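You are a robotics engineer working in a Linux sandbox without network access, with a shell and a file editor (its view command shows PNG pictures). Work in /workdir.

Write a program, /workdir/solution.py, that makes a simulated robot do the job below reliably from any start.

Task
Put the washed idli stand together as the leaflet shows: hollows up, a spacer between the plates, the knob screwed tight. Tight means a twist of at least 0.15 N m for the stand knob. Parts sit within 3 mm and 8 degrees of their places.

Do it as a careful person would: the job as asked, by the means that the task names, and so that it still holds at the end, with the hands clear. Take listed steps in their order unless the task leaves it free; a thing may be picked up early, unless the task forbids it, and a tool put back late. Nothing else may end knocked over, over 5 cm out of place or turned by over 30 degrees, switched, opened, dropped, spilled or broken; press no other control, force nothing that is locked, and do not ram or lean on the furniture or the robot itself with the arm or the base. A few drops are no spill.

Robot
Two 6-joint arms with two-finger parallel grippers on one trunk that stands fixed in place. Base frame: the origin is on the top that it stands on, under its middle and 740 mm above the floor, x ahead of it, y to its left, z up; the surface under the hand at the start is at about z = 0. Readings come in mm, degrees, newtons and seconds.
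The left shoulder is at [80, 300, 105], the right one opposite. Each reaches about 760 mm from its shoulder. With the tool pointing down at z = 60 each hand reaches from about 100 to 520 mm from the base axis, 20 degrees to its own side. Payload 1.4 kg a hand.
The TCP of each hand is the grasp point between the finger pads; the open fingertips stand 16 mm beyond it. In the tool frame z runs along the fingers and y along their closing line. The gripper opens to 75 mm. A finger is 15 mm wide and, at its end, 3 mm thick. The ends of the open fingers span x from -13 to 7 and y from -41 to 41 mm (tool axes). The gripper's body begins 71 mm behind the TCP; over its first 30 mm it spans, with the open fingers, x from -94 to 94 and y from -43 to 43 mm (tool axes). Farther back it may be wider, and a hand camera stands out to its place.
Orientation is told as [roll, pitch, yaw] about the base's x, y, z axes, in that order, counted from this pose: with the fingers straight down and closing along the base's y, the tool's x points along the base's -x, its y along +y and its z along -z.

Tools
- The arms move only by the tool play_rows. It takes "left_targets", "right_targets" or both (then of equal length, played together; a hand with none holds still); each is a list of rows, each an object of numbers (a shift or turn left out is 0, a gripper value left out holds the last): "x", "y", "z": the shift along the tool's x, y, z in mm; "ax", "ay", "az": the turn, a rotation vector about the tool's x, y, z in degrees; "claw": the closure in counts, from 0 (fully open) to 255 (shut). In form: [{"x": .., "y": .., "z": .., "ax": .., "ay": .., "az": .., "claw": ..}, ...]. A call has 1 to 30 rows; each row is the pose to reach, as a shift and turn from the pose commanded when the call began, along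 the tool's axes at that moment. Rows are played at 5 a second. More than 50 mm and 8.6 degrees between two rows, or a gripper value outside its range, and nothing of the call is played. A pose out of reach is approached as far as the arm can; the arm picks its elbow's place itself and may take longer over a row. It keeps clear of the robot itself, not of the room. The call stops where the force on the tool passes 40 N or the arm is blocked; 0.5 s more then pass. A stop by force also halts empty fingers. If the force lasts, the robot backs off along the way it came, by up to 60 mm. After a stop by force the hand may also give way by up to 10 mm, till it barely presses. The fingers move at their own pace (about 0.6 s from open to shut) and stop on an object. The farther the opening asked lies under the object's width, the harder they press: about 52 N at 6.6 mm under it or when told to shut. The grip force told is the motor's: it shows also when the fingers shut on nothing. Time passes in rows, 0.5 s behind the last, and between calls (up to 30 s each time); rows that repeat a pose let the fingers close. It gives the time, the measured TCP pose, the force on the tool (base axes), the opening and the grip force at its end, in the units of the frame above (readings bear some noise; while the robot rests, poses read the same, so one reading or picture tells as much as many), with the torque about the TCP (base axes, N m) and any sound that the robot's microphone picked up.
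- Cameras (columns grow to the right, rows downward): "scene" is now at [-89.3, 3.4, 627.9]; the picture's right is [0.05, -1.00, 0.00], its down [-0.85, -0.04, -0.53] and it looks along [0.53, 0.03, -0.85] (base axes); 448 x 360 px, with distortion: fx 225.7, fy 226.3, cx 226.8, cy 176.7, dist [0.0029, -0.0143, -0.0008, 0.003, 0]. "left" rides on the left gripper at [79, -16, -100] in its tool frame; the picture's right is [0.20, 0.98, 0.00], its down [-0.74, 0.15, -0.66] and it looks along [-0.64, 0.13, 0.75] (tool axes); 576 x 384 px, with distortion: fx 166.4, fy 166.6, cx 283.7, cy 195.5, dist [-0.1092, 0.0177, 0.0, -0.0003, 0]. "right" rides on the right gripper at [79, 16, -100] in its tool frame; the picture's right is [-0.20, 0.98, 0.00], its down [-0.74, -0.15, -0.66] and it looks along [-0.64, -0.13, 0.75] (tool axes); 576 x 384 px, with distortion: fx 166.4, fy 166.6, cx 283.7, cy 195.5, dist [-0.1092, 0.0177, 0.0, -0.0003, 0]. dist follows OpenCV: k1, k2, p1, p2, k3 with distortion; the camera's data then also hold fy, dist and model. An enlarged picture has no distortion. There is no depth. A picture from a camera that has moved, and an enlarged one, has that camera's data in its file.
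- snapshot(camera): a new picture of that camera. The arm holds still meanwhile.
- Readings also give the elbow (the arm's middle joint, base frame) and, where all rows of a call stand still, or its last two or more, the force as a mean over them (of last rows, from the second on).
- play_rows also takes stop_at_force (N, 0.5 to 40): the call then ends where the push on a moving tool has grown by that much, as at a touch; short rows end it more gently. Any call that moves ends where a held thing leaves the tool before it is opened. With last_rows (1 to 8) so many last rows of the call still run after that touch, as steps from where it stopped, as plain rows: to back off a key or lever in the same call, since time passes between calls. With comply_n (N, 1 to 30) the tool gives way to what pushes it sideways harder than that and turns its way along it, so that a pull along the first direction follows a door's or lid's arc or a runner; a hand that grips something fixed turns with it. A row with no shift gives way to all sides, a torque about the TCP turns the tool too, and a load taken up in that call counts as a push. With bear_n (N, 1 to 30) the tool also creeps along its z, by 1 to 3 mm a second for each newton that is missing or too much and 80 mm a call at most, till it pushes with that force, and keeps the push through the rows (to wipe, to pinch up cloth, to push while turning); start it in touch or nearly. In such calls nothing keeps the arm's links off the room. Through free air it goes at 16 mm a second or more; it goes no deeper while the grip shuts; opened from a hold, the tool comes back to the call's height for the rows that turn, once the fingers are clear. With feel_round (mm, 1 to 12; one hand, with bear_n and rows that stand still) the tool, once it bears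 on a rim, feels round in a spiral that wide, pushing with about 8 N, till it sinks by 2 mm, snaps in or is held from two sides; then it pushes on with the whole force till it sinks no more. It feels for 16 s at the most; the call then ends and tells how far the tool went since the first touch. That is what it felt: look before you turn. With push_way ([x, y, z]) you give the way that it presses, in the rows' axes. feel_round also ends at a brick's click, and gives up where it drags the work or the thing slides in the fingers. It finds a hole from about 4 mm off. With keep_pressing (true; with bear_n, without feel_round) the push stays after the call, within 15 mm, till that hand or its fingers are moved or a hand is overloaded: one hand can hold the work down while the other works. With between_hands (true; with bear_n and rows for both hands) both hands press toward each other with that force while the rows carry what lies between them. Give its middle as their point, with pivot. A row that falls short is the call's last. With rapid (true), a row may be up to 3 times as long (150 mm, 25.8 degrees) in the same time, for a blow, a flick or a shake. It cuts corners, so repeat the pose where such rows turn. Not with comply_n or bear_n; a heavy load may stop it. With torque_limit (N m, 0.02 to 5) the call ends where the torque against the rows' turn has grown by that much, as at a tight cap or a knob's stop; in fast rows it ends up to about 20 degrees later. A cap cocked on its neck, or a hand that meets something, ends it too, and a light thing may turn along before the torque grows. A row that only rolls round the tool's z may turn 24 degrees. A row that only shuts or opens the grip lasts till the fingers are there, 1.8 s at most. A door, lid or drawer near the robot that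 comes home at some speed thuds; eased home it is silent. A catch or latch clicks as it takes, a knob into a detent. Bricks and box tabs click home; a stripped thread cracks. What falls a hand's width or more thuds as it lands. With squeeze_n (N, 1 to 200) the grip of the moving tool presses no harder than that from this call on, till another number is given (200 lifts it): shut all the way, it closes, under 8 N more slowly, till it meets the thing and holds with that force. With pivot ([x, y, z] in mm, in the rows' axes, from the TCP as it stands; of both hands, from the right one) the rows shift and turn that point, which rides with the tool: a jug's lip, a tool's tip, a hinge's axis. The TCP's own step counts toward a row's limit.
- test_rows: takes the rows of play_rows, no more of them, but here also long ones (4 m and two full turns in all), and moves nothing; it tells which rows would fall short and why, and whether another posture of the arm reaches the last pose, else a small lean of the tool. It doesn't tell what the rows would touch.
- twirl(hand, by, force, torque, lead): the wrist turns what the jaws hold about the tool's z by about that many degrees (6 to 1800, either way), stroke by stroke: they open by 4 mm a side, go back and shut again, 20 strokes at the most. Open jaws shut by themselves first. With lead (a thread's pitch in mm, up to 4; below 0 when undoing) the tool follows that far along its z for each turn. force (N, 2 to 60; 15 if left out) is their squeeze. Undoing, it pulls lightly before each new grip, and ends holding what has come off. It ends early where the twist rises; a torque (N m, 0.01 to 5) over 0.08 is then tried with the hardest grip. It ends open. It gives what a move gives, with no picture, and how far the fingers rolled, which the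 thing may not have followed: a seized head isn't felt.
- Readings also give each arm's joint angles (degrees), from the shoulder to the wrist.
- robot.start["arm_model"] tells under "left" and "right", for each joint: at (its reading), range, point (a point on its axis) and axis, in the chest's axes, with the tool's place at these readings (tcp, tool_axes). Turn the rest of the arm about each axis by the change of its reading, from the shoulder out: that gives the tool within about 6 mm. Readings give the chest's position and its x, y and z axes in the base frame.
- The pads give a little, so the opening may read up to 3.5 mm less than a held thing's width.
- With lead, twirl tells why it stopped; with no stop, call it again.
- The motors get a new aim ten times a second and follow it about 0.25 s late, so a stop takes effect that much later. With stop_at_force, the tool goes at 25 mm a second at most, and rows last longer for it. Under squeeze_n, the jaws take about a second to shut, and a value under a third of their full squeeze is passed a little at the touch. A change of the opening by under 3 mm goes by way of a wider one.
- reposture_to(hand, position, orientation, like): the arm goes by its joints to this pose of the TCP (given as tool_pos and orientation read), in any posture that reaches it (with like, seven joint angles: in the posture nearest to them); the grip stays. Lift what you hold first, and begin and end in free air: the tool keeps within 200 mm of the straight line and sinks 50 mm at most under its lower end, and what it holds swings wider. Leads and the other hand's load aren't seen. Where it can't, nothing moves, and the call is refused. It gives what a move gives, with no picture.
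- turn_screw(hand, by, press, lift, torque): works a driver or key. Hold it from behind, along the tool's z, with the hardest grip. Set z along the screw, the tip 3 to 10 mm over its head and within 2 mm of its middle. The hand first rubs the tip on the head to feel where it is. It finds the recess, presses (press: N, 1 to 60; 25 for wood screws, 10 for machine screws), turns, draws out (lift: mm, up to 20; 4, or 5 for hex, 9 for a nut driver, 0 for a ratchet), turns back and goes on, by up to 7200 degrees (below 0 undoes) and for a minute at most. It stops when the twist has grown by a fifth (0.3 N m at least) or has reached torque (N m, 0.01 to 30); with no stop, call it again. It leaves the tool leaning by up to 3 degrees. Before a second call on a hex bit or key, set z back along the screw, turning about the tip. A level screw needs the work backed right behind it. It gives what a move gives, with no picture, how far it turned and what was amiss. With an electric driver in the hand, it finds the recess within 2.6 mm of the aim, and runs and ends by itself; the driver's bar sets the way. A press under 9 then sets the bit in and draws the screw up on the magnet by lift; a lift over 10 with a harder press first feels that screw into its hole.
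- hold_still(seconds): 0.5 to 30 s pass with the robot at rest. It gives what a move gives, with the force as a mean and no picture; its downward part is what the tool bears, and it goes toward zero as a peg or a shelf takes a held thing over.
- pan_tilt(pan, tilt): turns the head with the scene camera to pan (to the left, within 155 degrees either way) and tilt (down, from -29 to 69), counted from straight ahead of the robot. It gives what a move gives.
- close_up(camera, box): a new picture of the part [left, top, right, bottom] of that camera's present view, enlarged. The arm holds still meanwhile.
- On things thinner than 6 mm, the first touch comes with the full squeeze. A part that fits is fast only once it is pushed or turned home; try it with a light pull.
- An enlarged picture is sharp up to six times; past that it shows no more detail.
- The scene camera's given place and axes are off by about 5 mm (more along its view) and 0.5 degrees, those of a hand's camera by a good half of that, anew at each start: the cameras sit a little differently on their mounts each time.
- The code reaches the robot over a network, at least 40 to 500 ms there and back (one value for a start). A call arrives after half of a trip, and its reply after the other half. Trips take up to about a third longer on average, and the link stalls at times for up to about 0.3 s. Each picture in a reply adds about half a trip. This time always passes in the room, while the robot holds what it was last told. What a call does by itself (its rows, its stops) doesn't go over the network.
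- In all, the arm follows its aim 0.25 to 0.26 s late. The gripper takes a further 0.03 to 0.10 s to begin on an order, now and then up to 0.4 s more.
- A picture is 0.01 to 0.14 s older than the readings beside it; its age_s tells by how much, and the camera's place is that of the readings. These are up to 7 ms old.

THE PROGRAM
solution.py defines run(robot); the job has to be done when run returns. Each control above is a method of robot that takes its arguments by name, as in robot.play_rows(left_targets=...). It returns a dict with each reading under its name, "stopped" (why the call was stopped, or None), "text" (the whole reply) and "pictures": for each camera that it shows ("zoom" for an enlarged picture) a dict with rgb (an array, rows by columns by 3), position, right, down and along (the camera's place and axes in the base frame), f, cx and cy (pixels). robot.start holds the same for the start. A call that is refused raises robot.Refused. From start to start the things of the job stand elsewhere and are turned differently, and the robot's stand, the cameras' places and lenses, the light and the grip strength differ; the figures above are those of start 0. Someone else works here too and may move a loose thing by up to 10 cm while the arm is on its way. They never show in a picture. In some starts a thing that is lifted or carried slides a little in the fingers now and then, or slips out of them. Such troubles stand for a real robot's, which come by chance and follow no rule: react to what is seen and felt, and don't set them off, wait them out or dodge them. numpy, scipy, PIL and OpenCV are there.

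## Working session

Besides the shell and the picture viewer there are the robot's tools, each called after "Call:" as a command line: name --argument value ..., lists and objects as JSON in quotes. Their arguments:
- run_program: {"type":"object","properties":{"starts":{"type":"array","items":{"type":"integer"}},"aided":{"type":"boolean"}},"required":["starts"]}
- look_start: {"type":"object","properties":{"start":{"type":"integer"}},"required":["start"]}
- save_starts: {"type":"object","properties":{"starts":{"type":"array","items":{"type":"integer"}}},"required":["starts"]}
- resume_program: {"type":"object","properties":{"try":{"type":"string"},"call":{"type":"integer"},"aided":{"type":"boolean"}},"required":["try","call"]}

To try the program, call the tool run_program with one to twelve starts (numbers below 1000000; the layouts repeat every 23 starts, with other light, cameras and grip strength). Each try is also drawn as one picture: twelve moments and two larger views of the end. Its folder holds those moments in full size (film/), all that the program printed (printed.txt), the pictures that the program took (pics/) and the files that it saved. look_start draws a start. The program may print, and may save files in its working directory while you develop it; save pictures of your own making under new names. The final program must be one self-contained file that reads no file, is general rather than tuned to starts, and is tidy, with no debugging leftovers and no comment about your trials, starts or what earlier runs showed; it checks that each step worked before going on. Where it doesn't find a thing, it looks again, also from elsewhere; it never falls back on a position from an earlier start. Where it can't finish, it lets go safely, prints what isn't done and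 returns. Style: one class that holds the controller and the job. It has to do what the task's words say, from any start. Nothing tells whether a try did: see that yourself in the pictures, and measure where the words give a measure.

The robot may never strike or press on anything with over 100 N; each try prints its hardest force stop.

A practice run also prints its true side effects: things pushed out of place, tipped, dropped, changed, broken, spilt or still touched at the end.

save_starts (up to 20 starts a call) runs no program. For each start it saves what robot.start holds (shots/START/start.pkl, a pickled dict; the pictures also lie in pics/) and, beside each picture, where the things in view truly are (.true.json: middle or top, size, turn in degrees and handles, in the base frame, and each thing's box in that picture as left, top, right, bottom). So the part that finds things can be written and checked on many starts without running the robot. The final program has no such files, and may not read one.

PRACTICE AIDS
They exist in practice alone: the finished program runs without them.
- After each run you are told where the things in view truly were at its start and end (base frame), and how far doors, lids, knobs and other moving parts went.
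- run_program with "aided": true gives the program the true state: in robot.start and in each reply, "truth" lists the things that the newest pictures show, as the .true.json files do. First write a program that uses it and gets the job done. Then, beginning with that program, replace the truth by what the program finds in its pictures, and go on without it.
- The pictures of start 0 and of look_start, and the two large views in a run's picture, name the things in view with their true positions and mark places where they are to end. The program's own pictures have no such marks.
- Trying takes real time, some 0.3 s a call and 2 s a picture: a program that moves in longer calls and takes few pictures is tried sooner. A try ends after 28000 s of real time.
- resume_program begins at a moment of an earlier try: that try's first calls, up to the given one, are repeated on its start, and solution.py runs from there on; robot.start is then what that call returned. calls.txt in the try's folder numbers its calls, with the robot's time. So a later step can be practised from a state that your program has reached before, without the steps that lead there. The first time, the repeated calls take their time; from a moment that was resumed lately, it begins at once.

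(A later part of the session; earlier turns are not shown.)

```bash
cd /workdir && ls && cat build.sh && cat src/a_geom.py
```

```text
__pycache__
an2.py
an3.py
an4.py
build.sh
exp1.py
exp2.py
exp3.py
exp4.py
geo.py
lib.py
mont.py
pics
runs
shots
solution.py
src
start0
v
#!/bin/sh
cd /workdir; if [ -n "$1" ]; then cat src/[a-z]_*.py src/dev.py "$1" > solution.py; else cat src/[a-z]_*.py src/run.py > solution.py; fi; python3 -m py_compile solution.py
"""Assembles the idli stand: plates and spacers onto the rod in turn, then the knob, screwed tight."""
import cv2
import numpy as np
from scipy.optimize import least_squares
from scipy.spatial.transform import Rotation

HANDS = ('left', 'right')
JOINTS = [0, 1, 3, 4, 5, 6]
DOWN = np.diag([-1.0, 1.0, -1.0])
UP = np.array([0.0, 0.0, 1.0])
PARK = np.array([0.0, -40.0, 125.0, 5.0, 90.0, -90.0])

# Sizes of the parts in mm. A plate's frame lies in the middle of its deck, its x through a hollow.
PLATE_R, DECK, RIM = 80.0, 13.7, 10.3
ROD_TOP = 131.0
TRAY_FLOOR = 4.0
STEAM_HOLES = np.array([[r * np.cos(a + k * np.pi / 2), r * np.sin(a + k * np.pi / 2), 0.0] for k in range(4)
                        for r, a in ((54, np.pi / 4), (67, np.pi / 4 - 0.1), (67, np.pi / 4 + 0.1))])


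def rot(vector):
    """The rotation matrix of a rotation vector in degrees."""
    return cv2.Rodrigues(np.radians(np.asarray(vector, float)))[0]


def rotvec(matrix):
    return np.degrees(cv2.Rodrigues(np.ascontiguousarray(matrix))[0].ravel())


def pose(position, rotation=np.eye(3)):
    frame = np.eye(4)
    frame[:3, :3], frame[:3, 3] = rotation, position
    return frame


def inv(frame):
    return pose(-frame[:3, :3].T @ frame[:3, 3], frame[:3, :3].T)


def apply(frame, points):
    return np.asarray(points, float) @ frame[:3, :3].T + frame[:3, 3]


def nudge(frame, step):
    """The frame shifted by step[:3] and turned about its own origin by step[3:]."""
    return pose(frame[:3, 3] + step[:3], rot(step[3:6]) @ frame[:3, :3])


def shifted(frame, shift):
    return pose(frame[:3, 3] + shift, frame[:3, :3])


def gap(goal, frame):
    """The step that nudges frame onto goal."""
    return np.r_[goal[:3, 3] - frame[:3, 3], rotvec(goal[:3, :3] @ frame[:3, :3].T)]


def yaw_of(frame):
    return np.degrees(np.arctan2(frame[1, 0], frame[0, 0]))


def wrap(angle, period):
    return (angle + period / 2) % period - period / 2


def apart(a, b):
    """The level distance between two points."""
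    return float(np.hypot(a[0] - b[0], a[1] - b[1]))


def ring(radius, height=0.0, count=24):
    angle = np.arange(count) * 2 * np.pi / count
    return np.c_[radius * np.cos(angle), radius * np.sin(angle), np.full(count, float(height))]


def attitude(heading, tilt=0.0, lean=0.0):
    """Tool axes with the fingers tilted from straight down toward the heading, and leant sideways."""
    return rot([0, 0, heading]) @ rot([0, -tilt, 0]) @ rot([lean, 0, 0]) @ DOWN


def camera_frame(picture):
    axes = np.column_stack([picture['right'], picture['down'], picture['along']])
    return pose(picture['position'], Rotation.from_matrix(axes).as_matrix())


def pixels(picture, points):
    """Where points, given in the camera's frame, show in the picture."""
    depth = np.maximum(points[..., 2], 1.0)
    x, y = points[..., 0] / depth, points[..., 1] / depth
    if 'dist' in picture:
        k1, k2 = picture['dist'][:2]
        square = np.minimum(x * x + y * y, 9.0)
        x, y = (v * (1 + square * (k1 + square * k2)) for v in (x, y))
    return np.stack([picture['f'] * x + picture['cx'], picture.get('fy', picture['f']) * y + picture['cy']], -1)


def project(picture, points):
    return pixels(picture, apply(inv(picture['frame']), points))


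def on_plane(picture, frame, places, height):
    """Where the rays through these pixels meet the plane z = height, for a camera at frame."""
    rays = np.c_[(places - [picture['cx'], picture['cy']]) / picture['f'], np.ones(len(places))] @ frame[:3, :3].T
    return frame[:3, 3] + rays * ((height - frame[2, 3]) / rays[:, 2])[:, None]


def sample(image, places):
    places = places.astype(np.float32)
    return cv2.remap(image, places[..., 0], places[..., 1], cv2.INTER_LINEAR, borderMode=cv2.BORDER_REPLICATE)


class Unfinished(Exception):
    """A step of the job could not be done."""
```

```bash
cd /workdir && cat src/b_arm.py && cat src/c_plan.py
```

```text
class IdliStand:
    """The controller and the job. Poses are 4 x 4 matrices in the base frame, in mm and degrees."""

    def __init__(self, robot):
        self.robot = robot
        self.reading = robot.start
        self.links = {hand: self.read_links(hand) for hand in HANDS}
        self.lens = robot.start['pictures']
        self.mount = {hand: inv(self.told_tool(hand)) @ camera_frame(self.lens[hand]) for hand in HANDS}
        self.head = camera_frame(self.lens['scene'])
        self.head_error = np.eye(4)
        self.error = {hand: np.zeros(24) for hand in HANDS}
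        self.held = {hand: None for hand in HANDS}
        self.loose = {'plate': [], 'spacer': [], 'knob': []}
        self.foot = None
        self.stack = []
        self.leaflet = 560.0

    # ---- kinematics ----

    def read_links(self, hand):
        model = self.robot.start['arm_model'][hand]
        chest = np.array(self.robot.start['chest position'])
        axes = np.array(model['axis'])[JOINTS]
        return {'at': np.array(model['at'])[JOINTS], 'range': np.array(model['range'])[JOINTS],
                'point': np.array(model['point'])[JOINTS] + chest,
                'axis': axes / np.linalg.norm(axes, axis=1)[:, None],
                'tool': pose(np.array(model['tcp']) + chest,
                             Rotation.from_matrix(np.array(model['tool_axes']).T).as_matrix())}

    def chain(self, hand, joints):
        """The tool's pose as the robot reckons it, with each joint's axis and a point on it."""
        links, frame, axes, points = self.links[hand], np.eye(4), [], []
        for axis, point, angle in zip(links['axis'], links['point'], joints - links['at']):
            axes.append(frame[:3, :3] @ axis)
            points.append(apply(frame, point))
            turn = rot(axis * angle)
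            frame = frame @ pose(point - turn @ point, turn)
        return frame @ links['tool'], np.array(axes), np.array(points)

    def true_tool(self, hand, joints, error=None):
        """The tool's pose with the errors of the arm's seat, its joints' zeros and their sag put right."""
        error = self.error[hand] if error is None else error
        tool, axes, points = self.chain(hand, joints)
        lever = np.sum(np.cross(UP, apply(tool, [0, 0, -120]) - points) * axes, axis=1) / 100
        seat = pose(self.links[hand]['point'][0])
        return nudge(seat, error[:6]) @ inv(seat) @ self.chain(hand, joints + error[6:12] + error[12:18] * lever)[0]

    def true_camera(self, hand, joints, error=None):
        error = self.error[hand] if error is None else error
        return self.true_tool(hand, joints, error) @ nudge(self.mount[hand], error[18:])

    def jacobian(self, hand, joints):
        tool, axes, points = self.chain(hand, joints)
        return np.vstack([np.radians(np.cross(axes, tool[:3, 3] - points)).T, axes.T])

    def solve(self, hand, goal, seed=None, spare=2.0):
        """Joint readings that bring the tool to goal, or None if that leaves less than spare to a joint's end."""
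        joints = np.array([0.0, 10, 95, 60, 90, 0]) if seed is None else np.array(seed)
        for _ in range(30):
            miss = gap(goal, self.true_tool(hand, joints))
            if np.abs(miss).max() < 0.02:
                joints[[0, 5]] = wrap(joints[[0, 5]], 360)
                return joints if self.spare(hand, joints) >= spare else None
            jacobian = self.jacobian(hand, joints)
            step = np.linalg.solve(jacobian.T @ jacobian + 1e-3 * np.eye(6), jacobian.T @ miss)
            joints = joints + step * min(1.0, 25 / np.abs(step).max())
        return None

    def spare(self, hand, joints):
        low, high = self.links[hand]['range'].T
        return min(np.minimum(joints - low, high - joints).min(), joints[2] - 22)

    def told_tool(self, hand):
        turn = Rotation.from_euler('xyz', self.reading[hand + '_orientation'], degrees=True).as_matrix()
        return pose(self.reading[hand + '_tool_pos'], turn @ DOWN)

    def joints(self, hand, told=None):
        """The joint readings, refined by the finer reading of the tool's pose."""
        joints = np.array(self.reading[hand + '_joint angles'])[JOINTS]
        miss = gap(self.told_tool(hand) if told is None else told, self.chain(hand, joints)[0])
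        weight = np.array([1, 1, 1, 2, 2, 2])
        jacobian = self.jacobian(hand, joints) * weight[:, None]
        return joints + np.linalg.solve(jacobian.T @ jacobian + 0.5 * np.eye(6), jacobian.T @ (miss * weight))

    def tool(self, hand):
        return self.true_tool(hand, self.joints(hand))

    def bearing(self, hand, point):
        """The direction from the arm's seat to a point."""
        seat = self.links[hand]['point'][0]
        return np.degrees(np.arctan2(point[1] - seat[1], point[0] - seat[0]))

    # ---- moving ----

    def call(self, control, **arguments):
        reply = getattr(self.robot, control)(**arguments)
        if 'left_tool_pos' in reply:
            self.reading = reply
        return reply

    def play(self, hand, postures, **options):
        """Plays one row for each posture. Returns why the arm was stopped, or None."""
        for first in range(0, len(postures), 30):
            start = self.told_tool(hand) if first == 0 else self.chain(hand, postures[first - 1])[0]
            steps = [inv(start) @ self.chain(hand, joints)[0] for joints in postures[first:first + 30]]
            rows = [dict(zip(('x', 'y', 'z', 'ax', 'ay', 'az'), map(float, gap(step, np.eye(4))))) for step in steps]
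            stopped = self.call('play_rows', **{hand + '_targets': rows}, **options)['stopped']
            if stopped:
                return stopped
        return None

    def sweep(self, hand, postures, stride=36.0):
        """Rows along straight lines in joint space through the postures, eased in and out."""
        fine = np.vstack([np.linspace(a, b, 30) for a, b in zip(postures, postures[1:])])
        tools = [self.chain(hand, joints)[0] for joints in fine]
        steps = np.array([gap(b, a) for a, b in zip(tools, tools[1:])])
        cost = np.maximum(np.linalg.norm(steps[:, :3], axis=1) / stride, np.linalg.norm(steps[:, 3:], axis=1) / 7.5)
        way = np.r_[0, np.cumsum(cost + 1e-9)]
        count = int(np.ceil(way[-1])) + 2
        pace = np.minimum(1.0, 0.4 * np.minimum(np.arange(1, count + 1), np.arange(count, 0, -1)))
        return [np.array([np.interp(mark, way, column) for column in fine.T])
                for mark in np.cumsum(pace) / pace.sum() * way[-1]]

    def line(self, hand, goal, stride=12.0, **options):
        """Moves the tool straight to goal. Returns why it was stopped, or None."""
        joints, start = self.joints(hand), self.tool(hand)
        step = gap(goal, start)
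        count = int(max(np.linalg.norm(step[:3]) / stride, np.linalg.norm(step[3:]) / 6)) + 1
        postures = []
        for part in np.arange(1, count + 1) / count:
            joints = self.solve(hand, nudge(start, step * part), joints, spare=-1.0)
            if joints is None:
                return 'out of reach'
            postures.append(joints)
        return self.play(hand, postures, **options)

    def settle(self, hand, goal, within=0.6, tries=5):
        """Creeps up to goal against the joints' friction. Returns the distance that is left."""
        for attempt in range(tries + 1):
            miss = gap(goal, self.tool(hand))
            left = max(np.linalg.norm(miss[:3]), 0.7 * np.linalg.norm(miss[3:]))
            if left < within or attempt == tries or self.line(hand, goal):
                return left

    def claw(self, hand, opening, **options):
        """Sets the fingers to an opening in mm and returns the opening that they come to."""
        row = {'claw': int(round(255 * (1 - np.clip(opening, 0, 75) / 75)))}
        return self.call('play_rows', **{hand + '_targets': [row, row]}, **options)[hand + '_opening']

    # ---- pictures ----

    def camera(self, name):
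        return self.head @ self.head_error if name == 'scene' else self.true_camera(name, self.joints(name))

    def enlarge(self, name, box):
        """An enlarged picture, with the camera's corrected pose under 'frame'."""
        picture = dict(self.call('close_up', camera=name, box=[int(round(v)) for v in box])['pictures']['zoom'])
        picture['told'] = camera_frame(picture)
        if name == 'scene':
            picture['frame'] = picture['told'] @ self.head_error
        else:
            picture['joints'] = self.joints(name, picture['told'] @ inv(self.mount[name]))
            picture['frame'] = self.true_camera(name, picture['joints'])
        picture['colour'] = picture['rgb'].astype(np.float32)
        picture['grey'] = picture['colour'].mean(axis=2)
        return picture

    def look(self, name, points):
        """An enlarged picture of the part of the view that holds these points."""
        full = np.array(self.lens[name]['rgb'].shape[1::-1], float)
        places = np.clip(pixels(self.lens[name], apply(inv(self.camera(name)), points)), 0, full)
        low, high = places.min(axis=0), places.max(axis=0)
        size = full * np.clip(((high - low) / full).max(), 1 / 6, 1)
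        corner = np.clip((low + high - size) / 2, 0, full - size)
        return self.enlarge(name, np.r_[corner, corner + size])

    # ---- keeping clear ----

    def obstacles(self, ignore=()):
        """Everything that stands on the counter, as upright cylinders: x, y, radius, top."""
        rows = [[0, 0, 40, 600]] + [[*self.links[hand]['point'][0][:2], 60, 140] for hand in HANDS]
        for kind, radius, top in (('plate', PLATE_R, RIM), ('spacer', 10, 12), ('knob', 18, 20)):
            for frame in self.loose[kind]:
                if not any(frame is other for other in ignore):
                    slope = np.hypot(*frame[:2, 2])
                    rows.append([*frame[:2, 3], radius + 5 * slope, frame[2, 3] + top + radius * slope * (kind == 'plate')])
        if self.foot is not None and not any(other is self.foot for other in ignore):
            rows += [[*self.foot[:2], 60, 20], [*self.foot[:2], 10, ROD_TOP]]
            if self.stack:
                rows.append([*self.foot[:2], PLATE_R, self.stack[-1][2, 3] + RIM + 14])
        return np.array(rows, float)

    def hull(self, hand, opening):
        """Balls (x, y, z, radius) in the tool's frame that outline the gripper and what it holds."""
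        balls = [[x, side * (opening / 2 + y), 16 - back, 0]
                 for back, thick in ((0, 3), (6, 5), (12, 6.5), (20, 9), (30, 13), (45, 20), (60, 28), (75, 30))
                 for x in np.linspace(max(-4 - 1.15 * back, -94), 7, 2 + back // 9)
                 for y in (0, thick) for side in (-1, 1)]
        balls += [[x, y, -86, 15] for x in (-80, -56, -32, -8) for y in (-30, 0, 30)]
        balls += [[-44, 0, z, 35] for z in (-120, -160)] + [[*self.mount[hand][:3, 3], 24], [30, 0, -120, 12]]
        if self.held[hand] is not None:
            kind, grip = self.held[hand]
            if kind == 'plate':
                points = np.vstack([ring(PLATE_R, count=32)] + [ring(r, -DECK, 20) for r in (0, 15, 30, 45, 60)])
                balls += list(np.c_[apply(grip, points), np.full(len(points), 2.0)])
            elif kind == 'foot':
                balls += list(np.c_[apply(grip, ring(60)), np.zeros(24)])
            else:
                balls.append([*grip[:3, 3], 15 if kind == 'spacer' else 24])
        return np.array(balls, float)

    def clearance(self, hand, joints, hull, obstacles, floor=11.0):
        """The least distance of the hand and wrist from the things, the trays and the leaflet's farthest lean."""
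        balls = np.vstack([np.c_[apply(self.true_tool(hand, joints), hull[:, :3]), hull[:, 3]],
                           np.c_[self.chain(hand, joints)[2][3:5], [50, 50]]])
        out = np.linalg.norm(balls[:, None, :2] - obstacles[:, :2], axis=2) - obstacles[:, 2]
        over = balls[:, None, 2] - obstacles[:, 3]
        things = np.hypot(np.maximum(out, 0), np.maximum(over, 0)) + np.minimum(np.maximum(out, over), 0)
        leaflet = 0.8 * (self.leaflet + 0.72 * balls[:, 2] - balls[:, 0])
        return (np.minimum(things.min(axis=1), np.minimum(balls[:, 2] - floor, leaflet)) - balls[:, 3]).min()

    def raised(self, hand, joints, height):
        """A posture with the tool lifted to this height, drawn in toward the arm as far as that needs."""
        tool = self.true_tool(hand, joints)
        inward = -rot([0, 0, self.bearing(hand, tool[:3, 3])])[:, 0]
        for draw, tilt in ((0, 0), (0, 8), (30, 8), (60, 14), (100, 20), (150, 25)):
            shift = draw * inward + max(0.0, height - tool[2, 3]) * UP
            found = self.solve(hand, nudge(tool, np.r_[shift, tilt * np.cross(UP, inward)]), joints)
            if found is not None:
                return found
        return joints

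    def travel(self, hand, goal, margin=22.0):
        """Takes the arm to the posture goal on a way that keeps clear of things."""
        start = self.joints(hand)
        hull, obstacles = self.hull(hand, self.reading[hand + '_opening']), self.obstacles()
        ends = [self.clearance(hand, joints, hull, obstacles) for joints in (start, goal)]
        home = np.array([0.0, -5, 95, 65, 90, 0])

        def ways():
            yield []
            for height in (110, 200, 230):
                up, over = self.raised(hand, start, height), self.raised(hand, goal, height)
                yield from ([up], [over], [up, over])
            yield from ([home], [up, home, over])

        def lack(way):
            stops = [start, *way, goal]
            fine = np.vstack([np.linspace(a, b, int(np.abs(b - a).max() / 2.5) + 2) for a, b in zip(stops, stops[1:])])
            near = np.array([np.abs(fine - joints).max(axis=1) for joints in (start, goal)])
            need = np.minimum(margin, (np.array(ends)[:, None] - 2 + 0.3 * near).min(axis=0))
            return max(n - self.clearance(hand, joints, hull, obstacles) for n, joints in zip(need, fine))

        tried = []
        for way in ways():
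            tried.append((lack(way), way))
            if tried[-1][0] <= 0:
                break
        short, way = min(tried, key=lambda entry: entry[0])
        if short > 12:
            raise Unfinished(f'the {hand} arm finds no clear way')
        stopped = self.play(hand, self.sweep(hand, [start, *way, goal]))
        if stopped:
            raise Unfinished(f'the {hand} arm was stopped on its way: {stopped}')

    def park(self, hand):
        if np.abs(self.joints(hand) - PARK).max() > 5:
            self.travel(hand, PARK)
```

```bash
cd /workdir && cat src/d_plate.py && cat src/dev.py && cat exp4.py && cat lib.py
```

```text
    # ---- finding plates ----

    @staticmethod
    def dark_spots(picture, size):
        """The middles of small dark ellipses of up to about size pixels across."""
        grey = cv2.GaussianBlur(picture['grey'], (0, 0), 0.7)
        width = 2 * int(np.clip(size, 4, 25)) + 1
        around = cv2.morphologyEx(grey, cv2.MORPH_CLOSE, cv2.getStructuringElement(cv2.MORPH_ELLIPSE, (width, width)))
        count, labels, boxes, middles = cv2.connectedComponentsWithStats((grey < 0.6 * around).astype(np.uint8))
        spots = []
        for index in range(1, count):
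            x, y, w, h, area = boxes[index]
            if 4 <= area <= width ** 2 and min(x, y) > 0 and x + w < grey.shape[1] and y + h < grey.shape[0]:
                spread = np.linalg.eigvalsh(np.cov(np.nonzero(labels[y:y + h, x:x + w] == index)) + np.eye(2) / 12)
                if area > 0.88 * 4 * np.pi * np.sqrt(spread.prod()) and spread[1] < 30 * spread[0]:
                    spots.append(middles[index])
        return np.array(spots).reshape(-1, 2)

    @staticmethod
    def centre_spots(picture, plate, holes, spots):
        """Moves each spot to the weighted middle of its steam hole."""
        grid = np.stack(np.meshgrid(*[np.linspace(-4.5, 4.5, 31)] * 2), -1)
        radius = np.linalg.norm(grid, axis=2)
        border = (radius > 3.7) & (radius < 4.6)
        terms = np.dstack([grid, np.ones_like(radius)])
        centred = []
        for hole, spot in zip(holes, spots):
            scale = project(picture, apply(plate, hole + np.eye(3)[:2])) - project(picture, apply(plate, hole))
            for _ in range(3):
                patch = sample(picture['grey'], spot + grid @ scale)
                deck = terms @ np.linalg.lstsq(terms[border], patch[border], rcond=None)[0]
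                weight = np.clip(0.85 - patch / np.maximum(deck, 1), 1e-9, 0.4) * (radius < 4)
                spot = spot + (grid * weight[..., None]).sum(axis=(0, 1)) / weight.sum() @ scale
            centred.append(spot)
        return np.array(centred)

    def fit_plate(self, picture, spots, guess):
        """The pose of a plate from its steam holes, beginning at guess, and the number of holes; or None."""
        plate = guess
        for reach in (7, 6, 4, 2, 1.2):
            flat = on_plane(picture, inv(plate) @ picture['frame'], spots, 0)
            distance = np.linalg.norm(STEAM_HOLES[:, None] - flat, axis=2)
            nearest = distance.argmin(axis=1)
            seen = (distance.min(axis=1) < reach) & (distance.argmin(axis=0)[nearest] == np.arange(12))
            if seen.sum() < 5:
                return None
            holes, places = STEAM_HOLES[seen], spots[nearest[seen]]
            plate = nudge(guess, least_squares(
                lambda step: np.r_[(project(picture, apply(nudge(guess, step), holes)) - places).ravel(), step[3:] / 8],
                np.zeros(6), loss='soft_l1').x)
        places = self.centre_spots(picture, plate, holes, places)
        fit = least_squares(lambda step: (project(picture, apply(nudge(plate, step), holes)) - places).ravel(),
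                            np.zeros(6), loss='cauchy', f_scale=0.2)
        good = np.linalg.norm(fit.fun.reshape(-1, 2), axis=1) < 0.6
        groups = len(set(np.flatnonzero(seen)[good] // 3))
        return (nudge(plate, fit.x), int(good.sum())) if good.sum() >= 6 and groups >= 3 else None

    def find_plates(self, picture, near, reach):
        """All plates whose middles lie within reach of the frame near and about parallel to it."""
        camera = inv(near) @ picture['frame']
        spots = self.dark_spots(picture, 7 * picture['f'] / max(np.linalg.norm(camera[:3, 3]) - 70, 60))
        model = STEAM_HOLES[:, 0] + 1j * STEAM_HOLES[:, 1]
        plates = []
        while len(spots) >= 6:
            flat = on_plane(picture, camera, spots, 0) @ [1, 1j, 0]
            spots, flat = spots[abs(flat) < reach + 90], flat[abs(flat) < reach + 90]
            span = model[3:] - model[:3, None]
            turn = (flat - flat[:, None]) / span[..., None, None]
            middle = flat[:, None] - turn * model[:3, None, None, None]
            likely = (abs(abs(turn) - 1) < 0.22) & (abs(middle) < reach)
            turn, middle = turn[likely], middle[likely]
            if not len(turn):
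                break
            miss = np.array([abs((turn * hole + middle)[:, None] - flat).min(axis=1) for hole in model])
            fits = []
            for index in np.argsort(-np.exp(-(miss / 4) ** 2).sum(axis=0))[:6]:
                place = camera[:3, 3] + ([middle[index].real, middle[index].imag, 0] - camera[:3, 3]) / abs(turn[index])
                fit = self.fit_plate(picture, spots, near @ pose(place, rot([0, 0, np.angle(turn[index], True)])))
                fits += [fit] if fit else []
                if fit and fit[1] >= 9:
                    break
            if not fits:
                break
            plates.append(max(fits, key=lambda fit: fit[1])[0])
            spots = spots[np.linalg.norm(on_plane(picture, inv(plates[-1]) @ picture['frame'], spots, 0), axis=1) > 75]
        return plates

    def see_plate(self, camera, near, reach=30.0):
        """Looks at the plate that should be about at the frame near. Returns its pose, or None."""
        picture = self.look(camera, apply(near, ring(72 + reach / 3)))
        plates = self.find_plates(picture, near, reach)
        return min(plates, key=lambda plate: np.linalg.norm(gap(plate, near)[:3]), default=None)

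    # ---- calibration ----

    def level_head(self):
        """Corrects the scene camera's height and lean, so that the plates on the trays lie level."""
        seen = [inv(self.camera('scene')) @ plate for plate in self.loose['plate']]

        def corrected(step):
            return nudge(self.head, np.array([0, 0, step[0], step[1], step[2], 0]))

        def misses(step):
            plates = np.array([corrected(step) @ plate for plate in seen])
            return np.r_[(plates[:, 2, 3] - TRAY_FLOOR - DECK) / 0.3, np.degrees(plates[:, :2, 2]).ravel() / 0.1]

        step = least_squares(misses, np.zeros(3), loss='soft_l1').x
        step = least_squares(misses, step, loss='cauchy').x
        self.head_error = inv(self.head) @ corrected(step)
        self.loose['plate'] = [self.camera('scene') @ plate for plate in seen]

    def view_posture(self, hand, point, turn, tilt, lean, distance):
        """A posture from which the hand's camera sees the point beside the fingers, or None."""
        axes = attitude(self.bearing(hand, point) + turn, tilt, lean)
        place = point - axes @ (distance * np.array([-0.25, 0, 0.97]) + self.mount[hand][:3, 3])
        joints = self.solve(hand, pose(place, axes), spare=4)
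        if joints is None or self.clearance(hand, joints, self.hull(hand, 20), self.obstacles()) < 35:
            return None
        return joints

    def calibrate(self, hand):
        """Finds the errors of an arm and its camera from views of plates that the scene camera has placed."""
        views = []
        seat = self.links[hand]['point'][0]
        plates = sorted(self.loose['plate'], key=lambda plate: apart(plate[:3, 3], seat))[:3]
        self.claw(hand, 16)
        for index, turn, tilt, lean in ((0, -75, 12, 0), (0, -30, 35, 0), (0, 0, 3, 0), (0, 75, 12, 0), (1, 60, 20, -15),
                                        (1, 0, 35, 0), (1, -10, 5, 12), (1, -70, 20, 10), (2, 0, 35, 0), (0, 35, 25, 15)):
            plate = plates[index % len(plates)]
            joints = next(filter(lambda found: found is not None, (
                self.view_posture(hand, plate[:3, 3], turn * part, tilt + more, lean, distance)
                for part, more, distance in ((1, 0, 200), (1, 8, 200), (0.6, 8, 220), (0.6, 12, 260)))), None)
            if joints is None:
                continue
            self.travel(hand, joints, margin=35)
            picture = self.look(hand, apply(plate, ring(92)))
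            for seen in self.find_plates(picture, plate, 35)[:1]:
                square = plate @ pose([0, 0, 0], rot([0, 0, 90 * round((yaw_of(seen) - yaw_of(plate)) / 90)]))
                views.append((picture['joints'], square @ inv(seen) @ picture['frame']))
        spread = np.array([10, 10, 5, 0.4, 0.8, 0.5, 0.4, 0.6, 0.6, 3, 3, 4,
                           0.01, 0.15, 0.15, 0.4, 0.4, 0.01, 3, 3, 5, 0.3, 0.3, 0.3])
        usual = np.zeros(24)
        usual[15:17] = 0.4
        noise = np.array([0.3, 0.3, 0.3, 0.08, 0.08, 0.08])

        def misses(error):
            return np.r_[np.ravel([gap(camera, self.true_camera(hand, joints, error)) / noise
                                   for joints, camera in views]), (error - usual) / spread]

        fit = least_squares(misses, usual, loss='soft_l1', f_scale=2.0, x_scale=spread)
        self.error[hand] = fit.x
        worst = np.abs(fit.fun[:-24]).reshape(-1, 6).max(axis=1, initial=0)
        print(hand, len(views), np.round(worst, 1), np.round(fit.x, 1))
        return len(views) >= 5 and np.sum(worst > 5) <= 1

import pickle
np.set_printoptions(precision=2,suppress=True,linewidth=170)
class Dev(IdliStand):
    log=[]; tag=''
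    def enlarge(self,name,box):
        p=super().enlarge(name,box)
        self.log.append(dict(tag=self.tag,cam=name,n=self.robot._n,pic={k:v for k,v in p.items() if k not in('colour','grey')},truth=self.truth,head_error=self.head_error,
            tool={h:self.tool(h) for h in HANDS},held=dict(self.held),foot=self.foot,stack=list(self.stack)))
        return p
    truth=None
    def call(self,control,**k):
        r=super().call(control,**k); self.truth=r.get('truth',self.truth)
        if r['stopped']: print('  STOP',self.robot._n,control,r['stopped'])
        snd=[l for l in r['text'].split('\n') if 'sound' in l or 'heard' in l or 'microphone' in l]
        if snd: print('  SND',self.robot._n,snd)
        return r
    def tr(self,n): return [t for t in (self.truth or self.robot.start['truth']) if n in t['name']]
    def save(self): pickle.dump(dict(log=self.log,start=self.robot.start,error=self.error),open('log.pkl','wb'))
    def show(self,h,tag=''):
        r=self.reading; T=self.tool(h); print(' ',self.robot._n,tag,r['time'],T[:3,3],'F',r[h+'_ft_force'],'T',r[h+'_torque'],'op',r[h+'_opening'],r[h+'_grasp_force'])
PINCH=np.array([1.,0,11])
def run(robot):
    s=Dev(robot)
    try: go(s)
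    finally: s.save()
def go(s):
    foot=np.array(s.tr('foot')[0]['centre'],float)*[1,1,0]; s.foot=foot
    tp=[np.array(t['centre'],float) for t in s.tr('plate')]
    s.loose['spacer']=[pose(t['centre']) for t in s.tr('spacer')]; s.loose['knob']=[pose(t['centre']) for t in s.tr('knob')]
    for h in HANDS: s.park(h)
    s.call('snapshot',camera='scene')
    s.loose['plate']=[s.see_plate('scene',pose(p)) for p in tp]; s.level_head()
    A=np.array([p[:3,3] for p in s.loose['plate']]); print(A-tp,[np.degrees(p[:2,2]) for p in s.loose['plate']])
    a=A@[1,1j,0]; b=np.array(tp)@[1,1j,0]; k=np.polyfit(b,a,1); print('scale',abs(k[0]),np.polyval(k,b)-a)
    f=np.polyval(k,foot@[1,1j,0]); s.foot=foot=np.array([f.real,f.imag,0])
    s.tag='foot'; s.look('scene',foot+np.r_[ring(70),ring(10,135)]); s.tag=''
    for h in HANDS: print(s.calibrate(h)); s.park(h)
    h='left'
    for n,tilt in enumerate((20,12)):
        pl=min(s.loose['plate'],key=lambda p:apart(p[:3,3],[200,300]))
        def grasp(pl,hd,side,dz=7.5):
            R=attitude(hd,tilt); return pose(pl[:3,3]+side*79*R[:,1]+dz*UP-R@PINCH,R)
        hd=s.bearing(h,pl[:3,3]); side=1
        s.travel(h,s.solve(h,shifted(grasp(pl,hd,side),45*UP)))
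        P=s.see_plate(h,pl); print('hand sees',gap(P,pl))
        G=grasp(P,hd,side); s.line(h,shifted(G,14*UP)); s.settle(h,shifted(G,12*UP)); s.line(h,shifted(G,1*UP),stride=4); print(s.settle(h,G,tries=2)); s.show(h,'down')
        P2=s.see_plate(h,P); print('before',gap(P2,P))
        s.claw(h,0); s.show(h,'shut'); g0=inv(s.tool(h))@P
        P2=s.see_plate(h,P); print('shut',gap(P2,P))
        s.line(h,shifted(s.tool(h),50*UP)); s.show(h,'lift')
        P2=s.see_plate(h,s.tool(h)@g0); print('lifted',gap(P2,s.tool(h)@g0),np.degrees(P2[:2,2])); g=inv(s.tool(h))@P2
        s.loose['plate']=[p for p in s.loose['plate'] if p is not pl]; s.held[h]=('plate',g)
        best=None
        for yaw in range(0,360,10):
            W=pose(foot+[0,0,156],rot([0,0,yaw])); q=s.solve(h,W@inv(g))
            if q is not None:
                c=min(s.spare(h,q),10)-abs(q[5])/30
                if best is None or c>best[0]: best=(c,W,q)
        c,W,q=best; print(q); s.travel(h,q); s.show(h,'over')
        for z in (150,140,136):
            W[2,3]=z
            P=s.see_plate('scene',s.tool(h)@g); print('scene',gap(P,s.tool(h)@g),P[:3,3]-W[:3,3]); g=inv(s.tool(h))@P
            print(s.settle(h,W@inv(g),0.5))
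        P=s.see_plate('scene',s.tool(h)@g); print('scene',P[:3,3]-W[:3,3]); Q=s.see_plate(h,P); print('hand',gap(Q,P) if Q is not None else None)
        if n==1: W[1,3]+=1.5
        for z in (134,132,130,128,126,122):
            W[2,3]=z; s.line(h,W@inv(g)); s.show(h,(s.tool(h)@g)[:3,3]-W[:3,3])
        P=s.see_plate('scene',s.tool(h)@g); print('scene',gap(P,s.tool(h)@g)); s.look(h,[W[:3,3]])
        for z in (100,80,60,45,40,36,33,30):
            W[2,3]=z+3*n; s.line(h,W@inv(g),stride=8); s.show(h,(s.tool(h)@g)[:3,3]-W[:3,3])
        P=s.see_plate('scene',s.tool(h)@g); print('scene',gap(P,s.tool(h)@g),P[:3,3])
        s.claw(h,12); s.held[h]=None; s.line(h,shifted(s.tool(h),40*UP))
        s.tag='seated'
        P=s.see_plate('scene',P); print('seated',P[:3,3],P[:3,3]-foot,np.degrees(P[:2,2]),yaw_of(P)); Q=s.see_plate(h,P); print('hand',gap(Q,P) if Q is not None else None)
        s.tag=''
        s.stack.append(P); foot=s.foot=P[:3,3]*[1,1,0]
    s.park(h)
import sys,glob
exec(open('/workdir/src/kin.py').read()); exec(open('/workdir/src/base.py').read())
np.set_printoptions(precision=2,suppress=True,linewidth=160)
def load(d): return pickle.load(open(f'/workdir/runs/{d}/log.pkl','rb'))
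def spots(p):
    g=cv2.GaussianBlur(p['rgb'].astype(np.float32).mean(2),(0,0),0.8)
    bg=cv2.morphologyEx(g,cv2.MORPH_CLOSE,cv2.getStructuringElement(cv2.MORPH_ELLIPSE,(31,31)))
    d=1-g/np.maximum(bg,1)
    n,lab,st,ce=cv2.connectedComponentsWithStats((d>0.42).astype(np.uint8))
    out=[]
    for i in range(1,n):
        x,y,w,h,a=st[i]
        if a<6 or a>900 or x==0 or y==0 or x+w>=g.shape[1] or y+h>=g.shape[0]: continue
        ys,xs=np.nonzero(lab[y:y+h,x:x+w]==i); C=np.cov(xs,ys)+np.eye(2)/12
        ev=np.linalg.eigvalsh(C)
        if a/(4*np.pi*np.sqrt(ev.prod()))<0.9 or ev[1]>25*ev[0]: continue
        out.append([ce[i,0],ce[i,1],a])
    return np.array(out).reshape(-1,3)
def rays(p,uv): return np.c_[(uv[:,0]-p['cx'])/p['f'],(uv[:,1]-p['cy'])/p['f'],np.ones(len(uv))]
def onplane(p,C,uv,z):
    d=rays(p,uv)@C[:3,:3].T; return C[:3,3]+d*((z-C[2,3])/d[:,2])[:,None]
from scipy.optimize import least_squares
def model(ri=54,ro=67,da=0.1):
    return np.array([[r*np.cos(a),r*np.sin(a),0] for k in range(4) for r,a in ((ri,np.pi/4+k*np.pi/2),(ro,np.pi/4+k*np.pi/2-da),(ro,np.pi/4+k*np.pi/2+da))])
HOLES=model()
def nudge(T,v): return pose(T[:3,3]+v[:3],rv(v[3:6])@T[:3,:3])
def refine_spot(p,uv,M,T):
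    g=p['rgb'].astype(np.float32).mean(2); out=[]
    for u,m in zip(uv,M):
        A=(proj(p,app(T,m+np.array([[1,0,0],[0,1,0]])))-proj(p,app(T,m))).T
        gx,gy=np.meshgrid(*[np.linspace(-4.5,4.5,31)]*2); rr=np.hypot(gx,gy); c=u.copy()
        for it in range(3):
            P=c+np.stack([gx,gy],-1)@A.T
            v=cv2.remap(g,P[...,0].astype(np.float32),P[...,1].astype(np.float32),cv2.INTER_LINEAR,borderMode=cv2.BORDER_REPLICATE)
            o=(rr>3.7)&(rr<4.6); co=np.linalg.lstsq(np.c_[gx[o],gy[o],np.ones(o.sum())],v[o],rcond=None)[0]
            w=np.clip(0.85-v/np.maximum(co[0]*gx+co[1]*gy+co[2],1),0,0.4)*(rr<4)
            if w.sum()<=0: break
            c=c+A@np.array([(w*gx).sum(),(w*gy).sum()])/w.sum()
        out.append(c)
    return np.array(out)
def find_plate(p,C,near,z=17,reach=60):
    s=spots(p); X=onplane(p,C,s,z); k=np.hypot(*(X[:,:2]-near[:2]).T)<85+reach; s=s[k]; X=X[k]
    if len(s)<5: return None
    Z=X[:,0]+1j*X[:,1]; M=HOLES[:,0]+1j*HOLES[:,1]; hy=[]
    for a in range(3):
        for b in range(3,12):
            k=(Z[None,:]-Z[:,None])/(M[b]-M[a]); c=Z[:,None]-k*M[a]
            ok=(abs(k)>0.75)&(abs(k)<1.3)&(abs(c-near[0]-1j*near[1])<reach)
            hy+=list(zip(k[ok],c[ok]))
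    if not hy: return None
    k,c=np.array(hy).T; d=abs((k[:,None]*M+c[:,None])[:,:,None]-Z).min(2); sc=np.exp(-(d/5)**2).sum(1)
    best=None
    for i in np.argsort(-sc)[:8]:
        T=inv(C)@pose([c[i].real,c[i].imag,z],rv([0,0,np.degrees(np.angle(k[i]))])); T[:3,3]/=abs(k[i]); T0=T
        for tol in (7,6,4,2,1):
            d=np.linalg.norm(onplane(p,inv(T),s,0)[None]-HOLES[:,None],axis=2); j=d.argmin(1); m=(d.min(1)<tol)&(d.argmin(0)[j]==np.arange(12))
            if m.sum()<5: break
            f=lambda v: np.r_[(proj(p,app(nudge(T0,v),HOLES[m]))-s[j[m],:2]).ravel(),v[3:]/6]
            r=least_squares(f,np.zeros(6),loss='soft_l1'); T=nudge(T0,r.x)
        else:
            if best is None or m.sum()>best[1].sum(): best=(T,m,s[j[m],:2])
            if m.sum()>=10: break
    if best is None: return None
    T,m,uv=best; uv=refine_spot(p,uv,HOLES[m],T)
    r=least_squares(lambda v:(proj(p,app(nudge(T,v),HOLES[m]))-uv).ravel(),np.zeros(6),loss='soft_l1',f_scale=0.3)
    return nudge(T,r.x),m,uv,np.sqrt(np.mean(r.fun**2))
```

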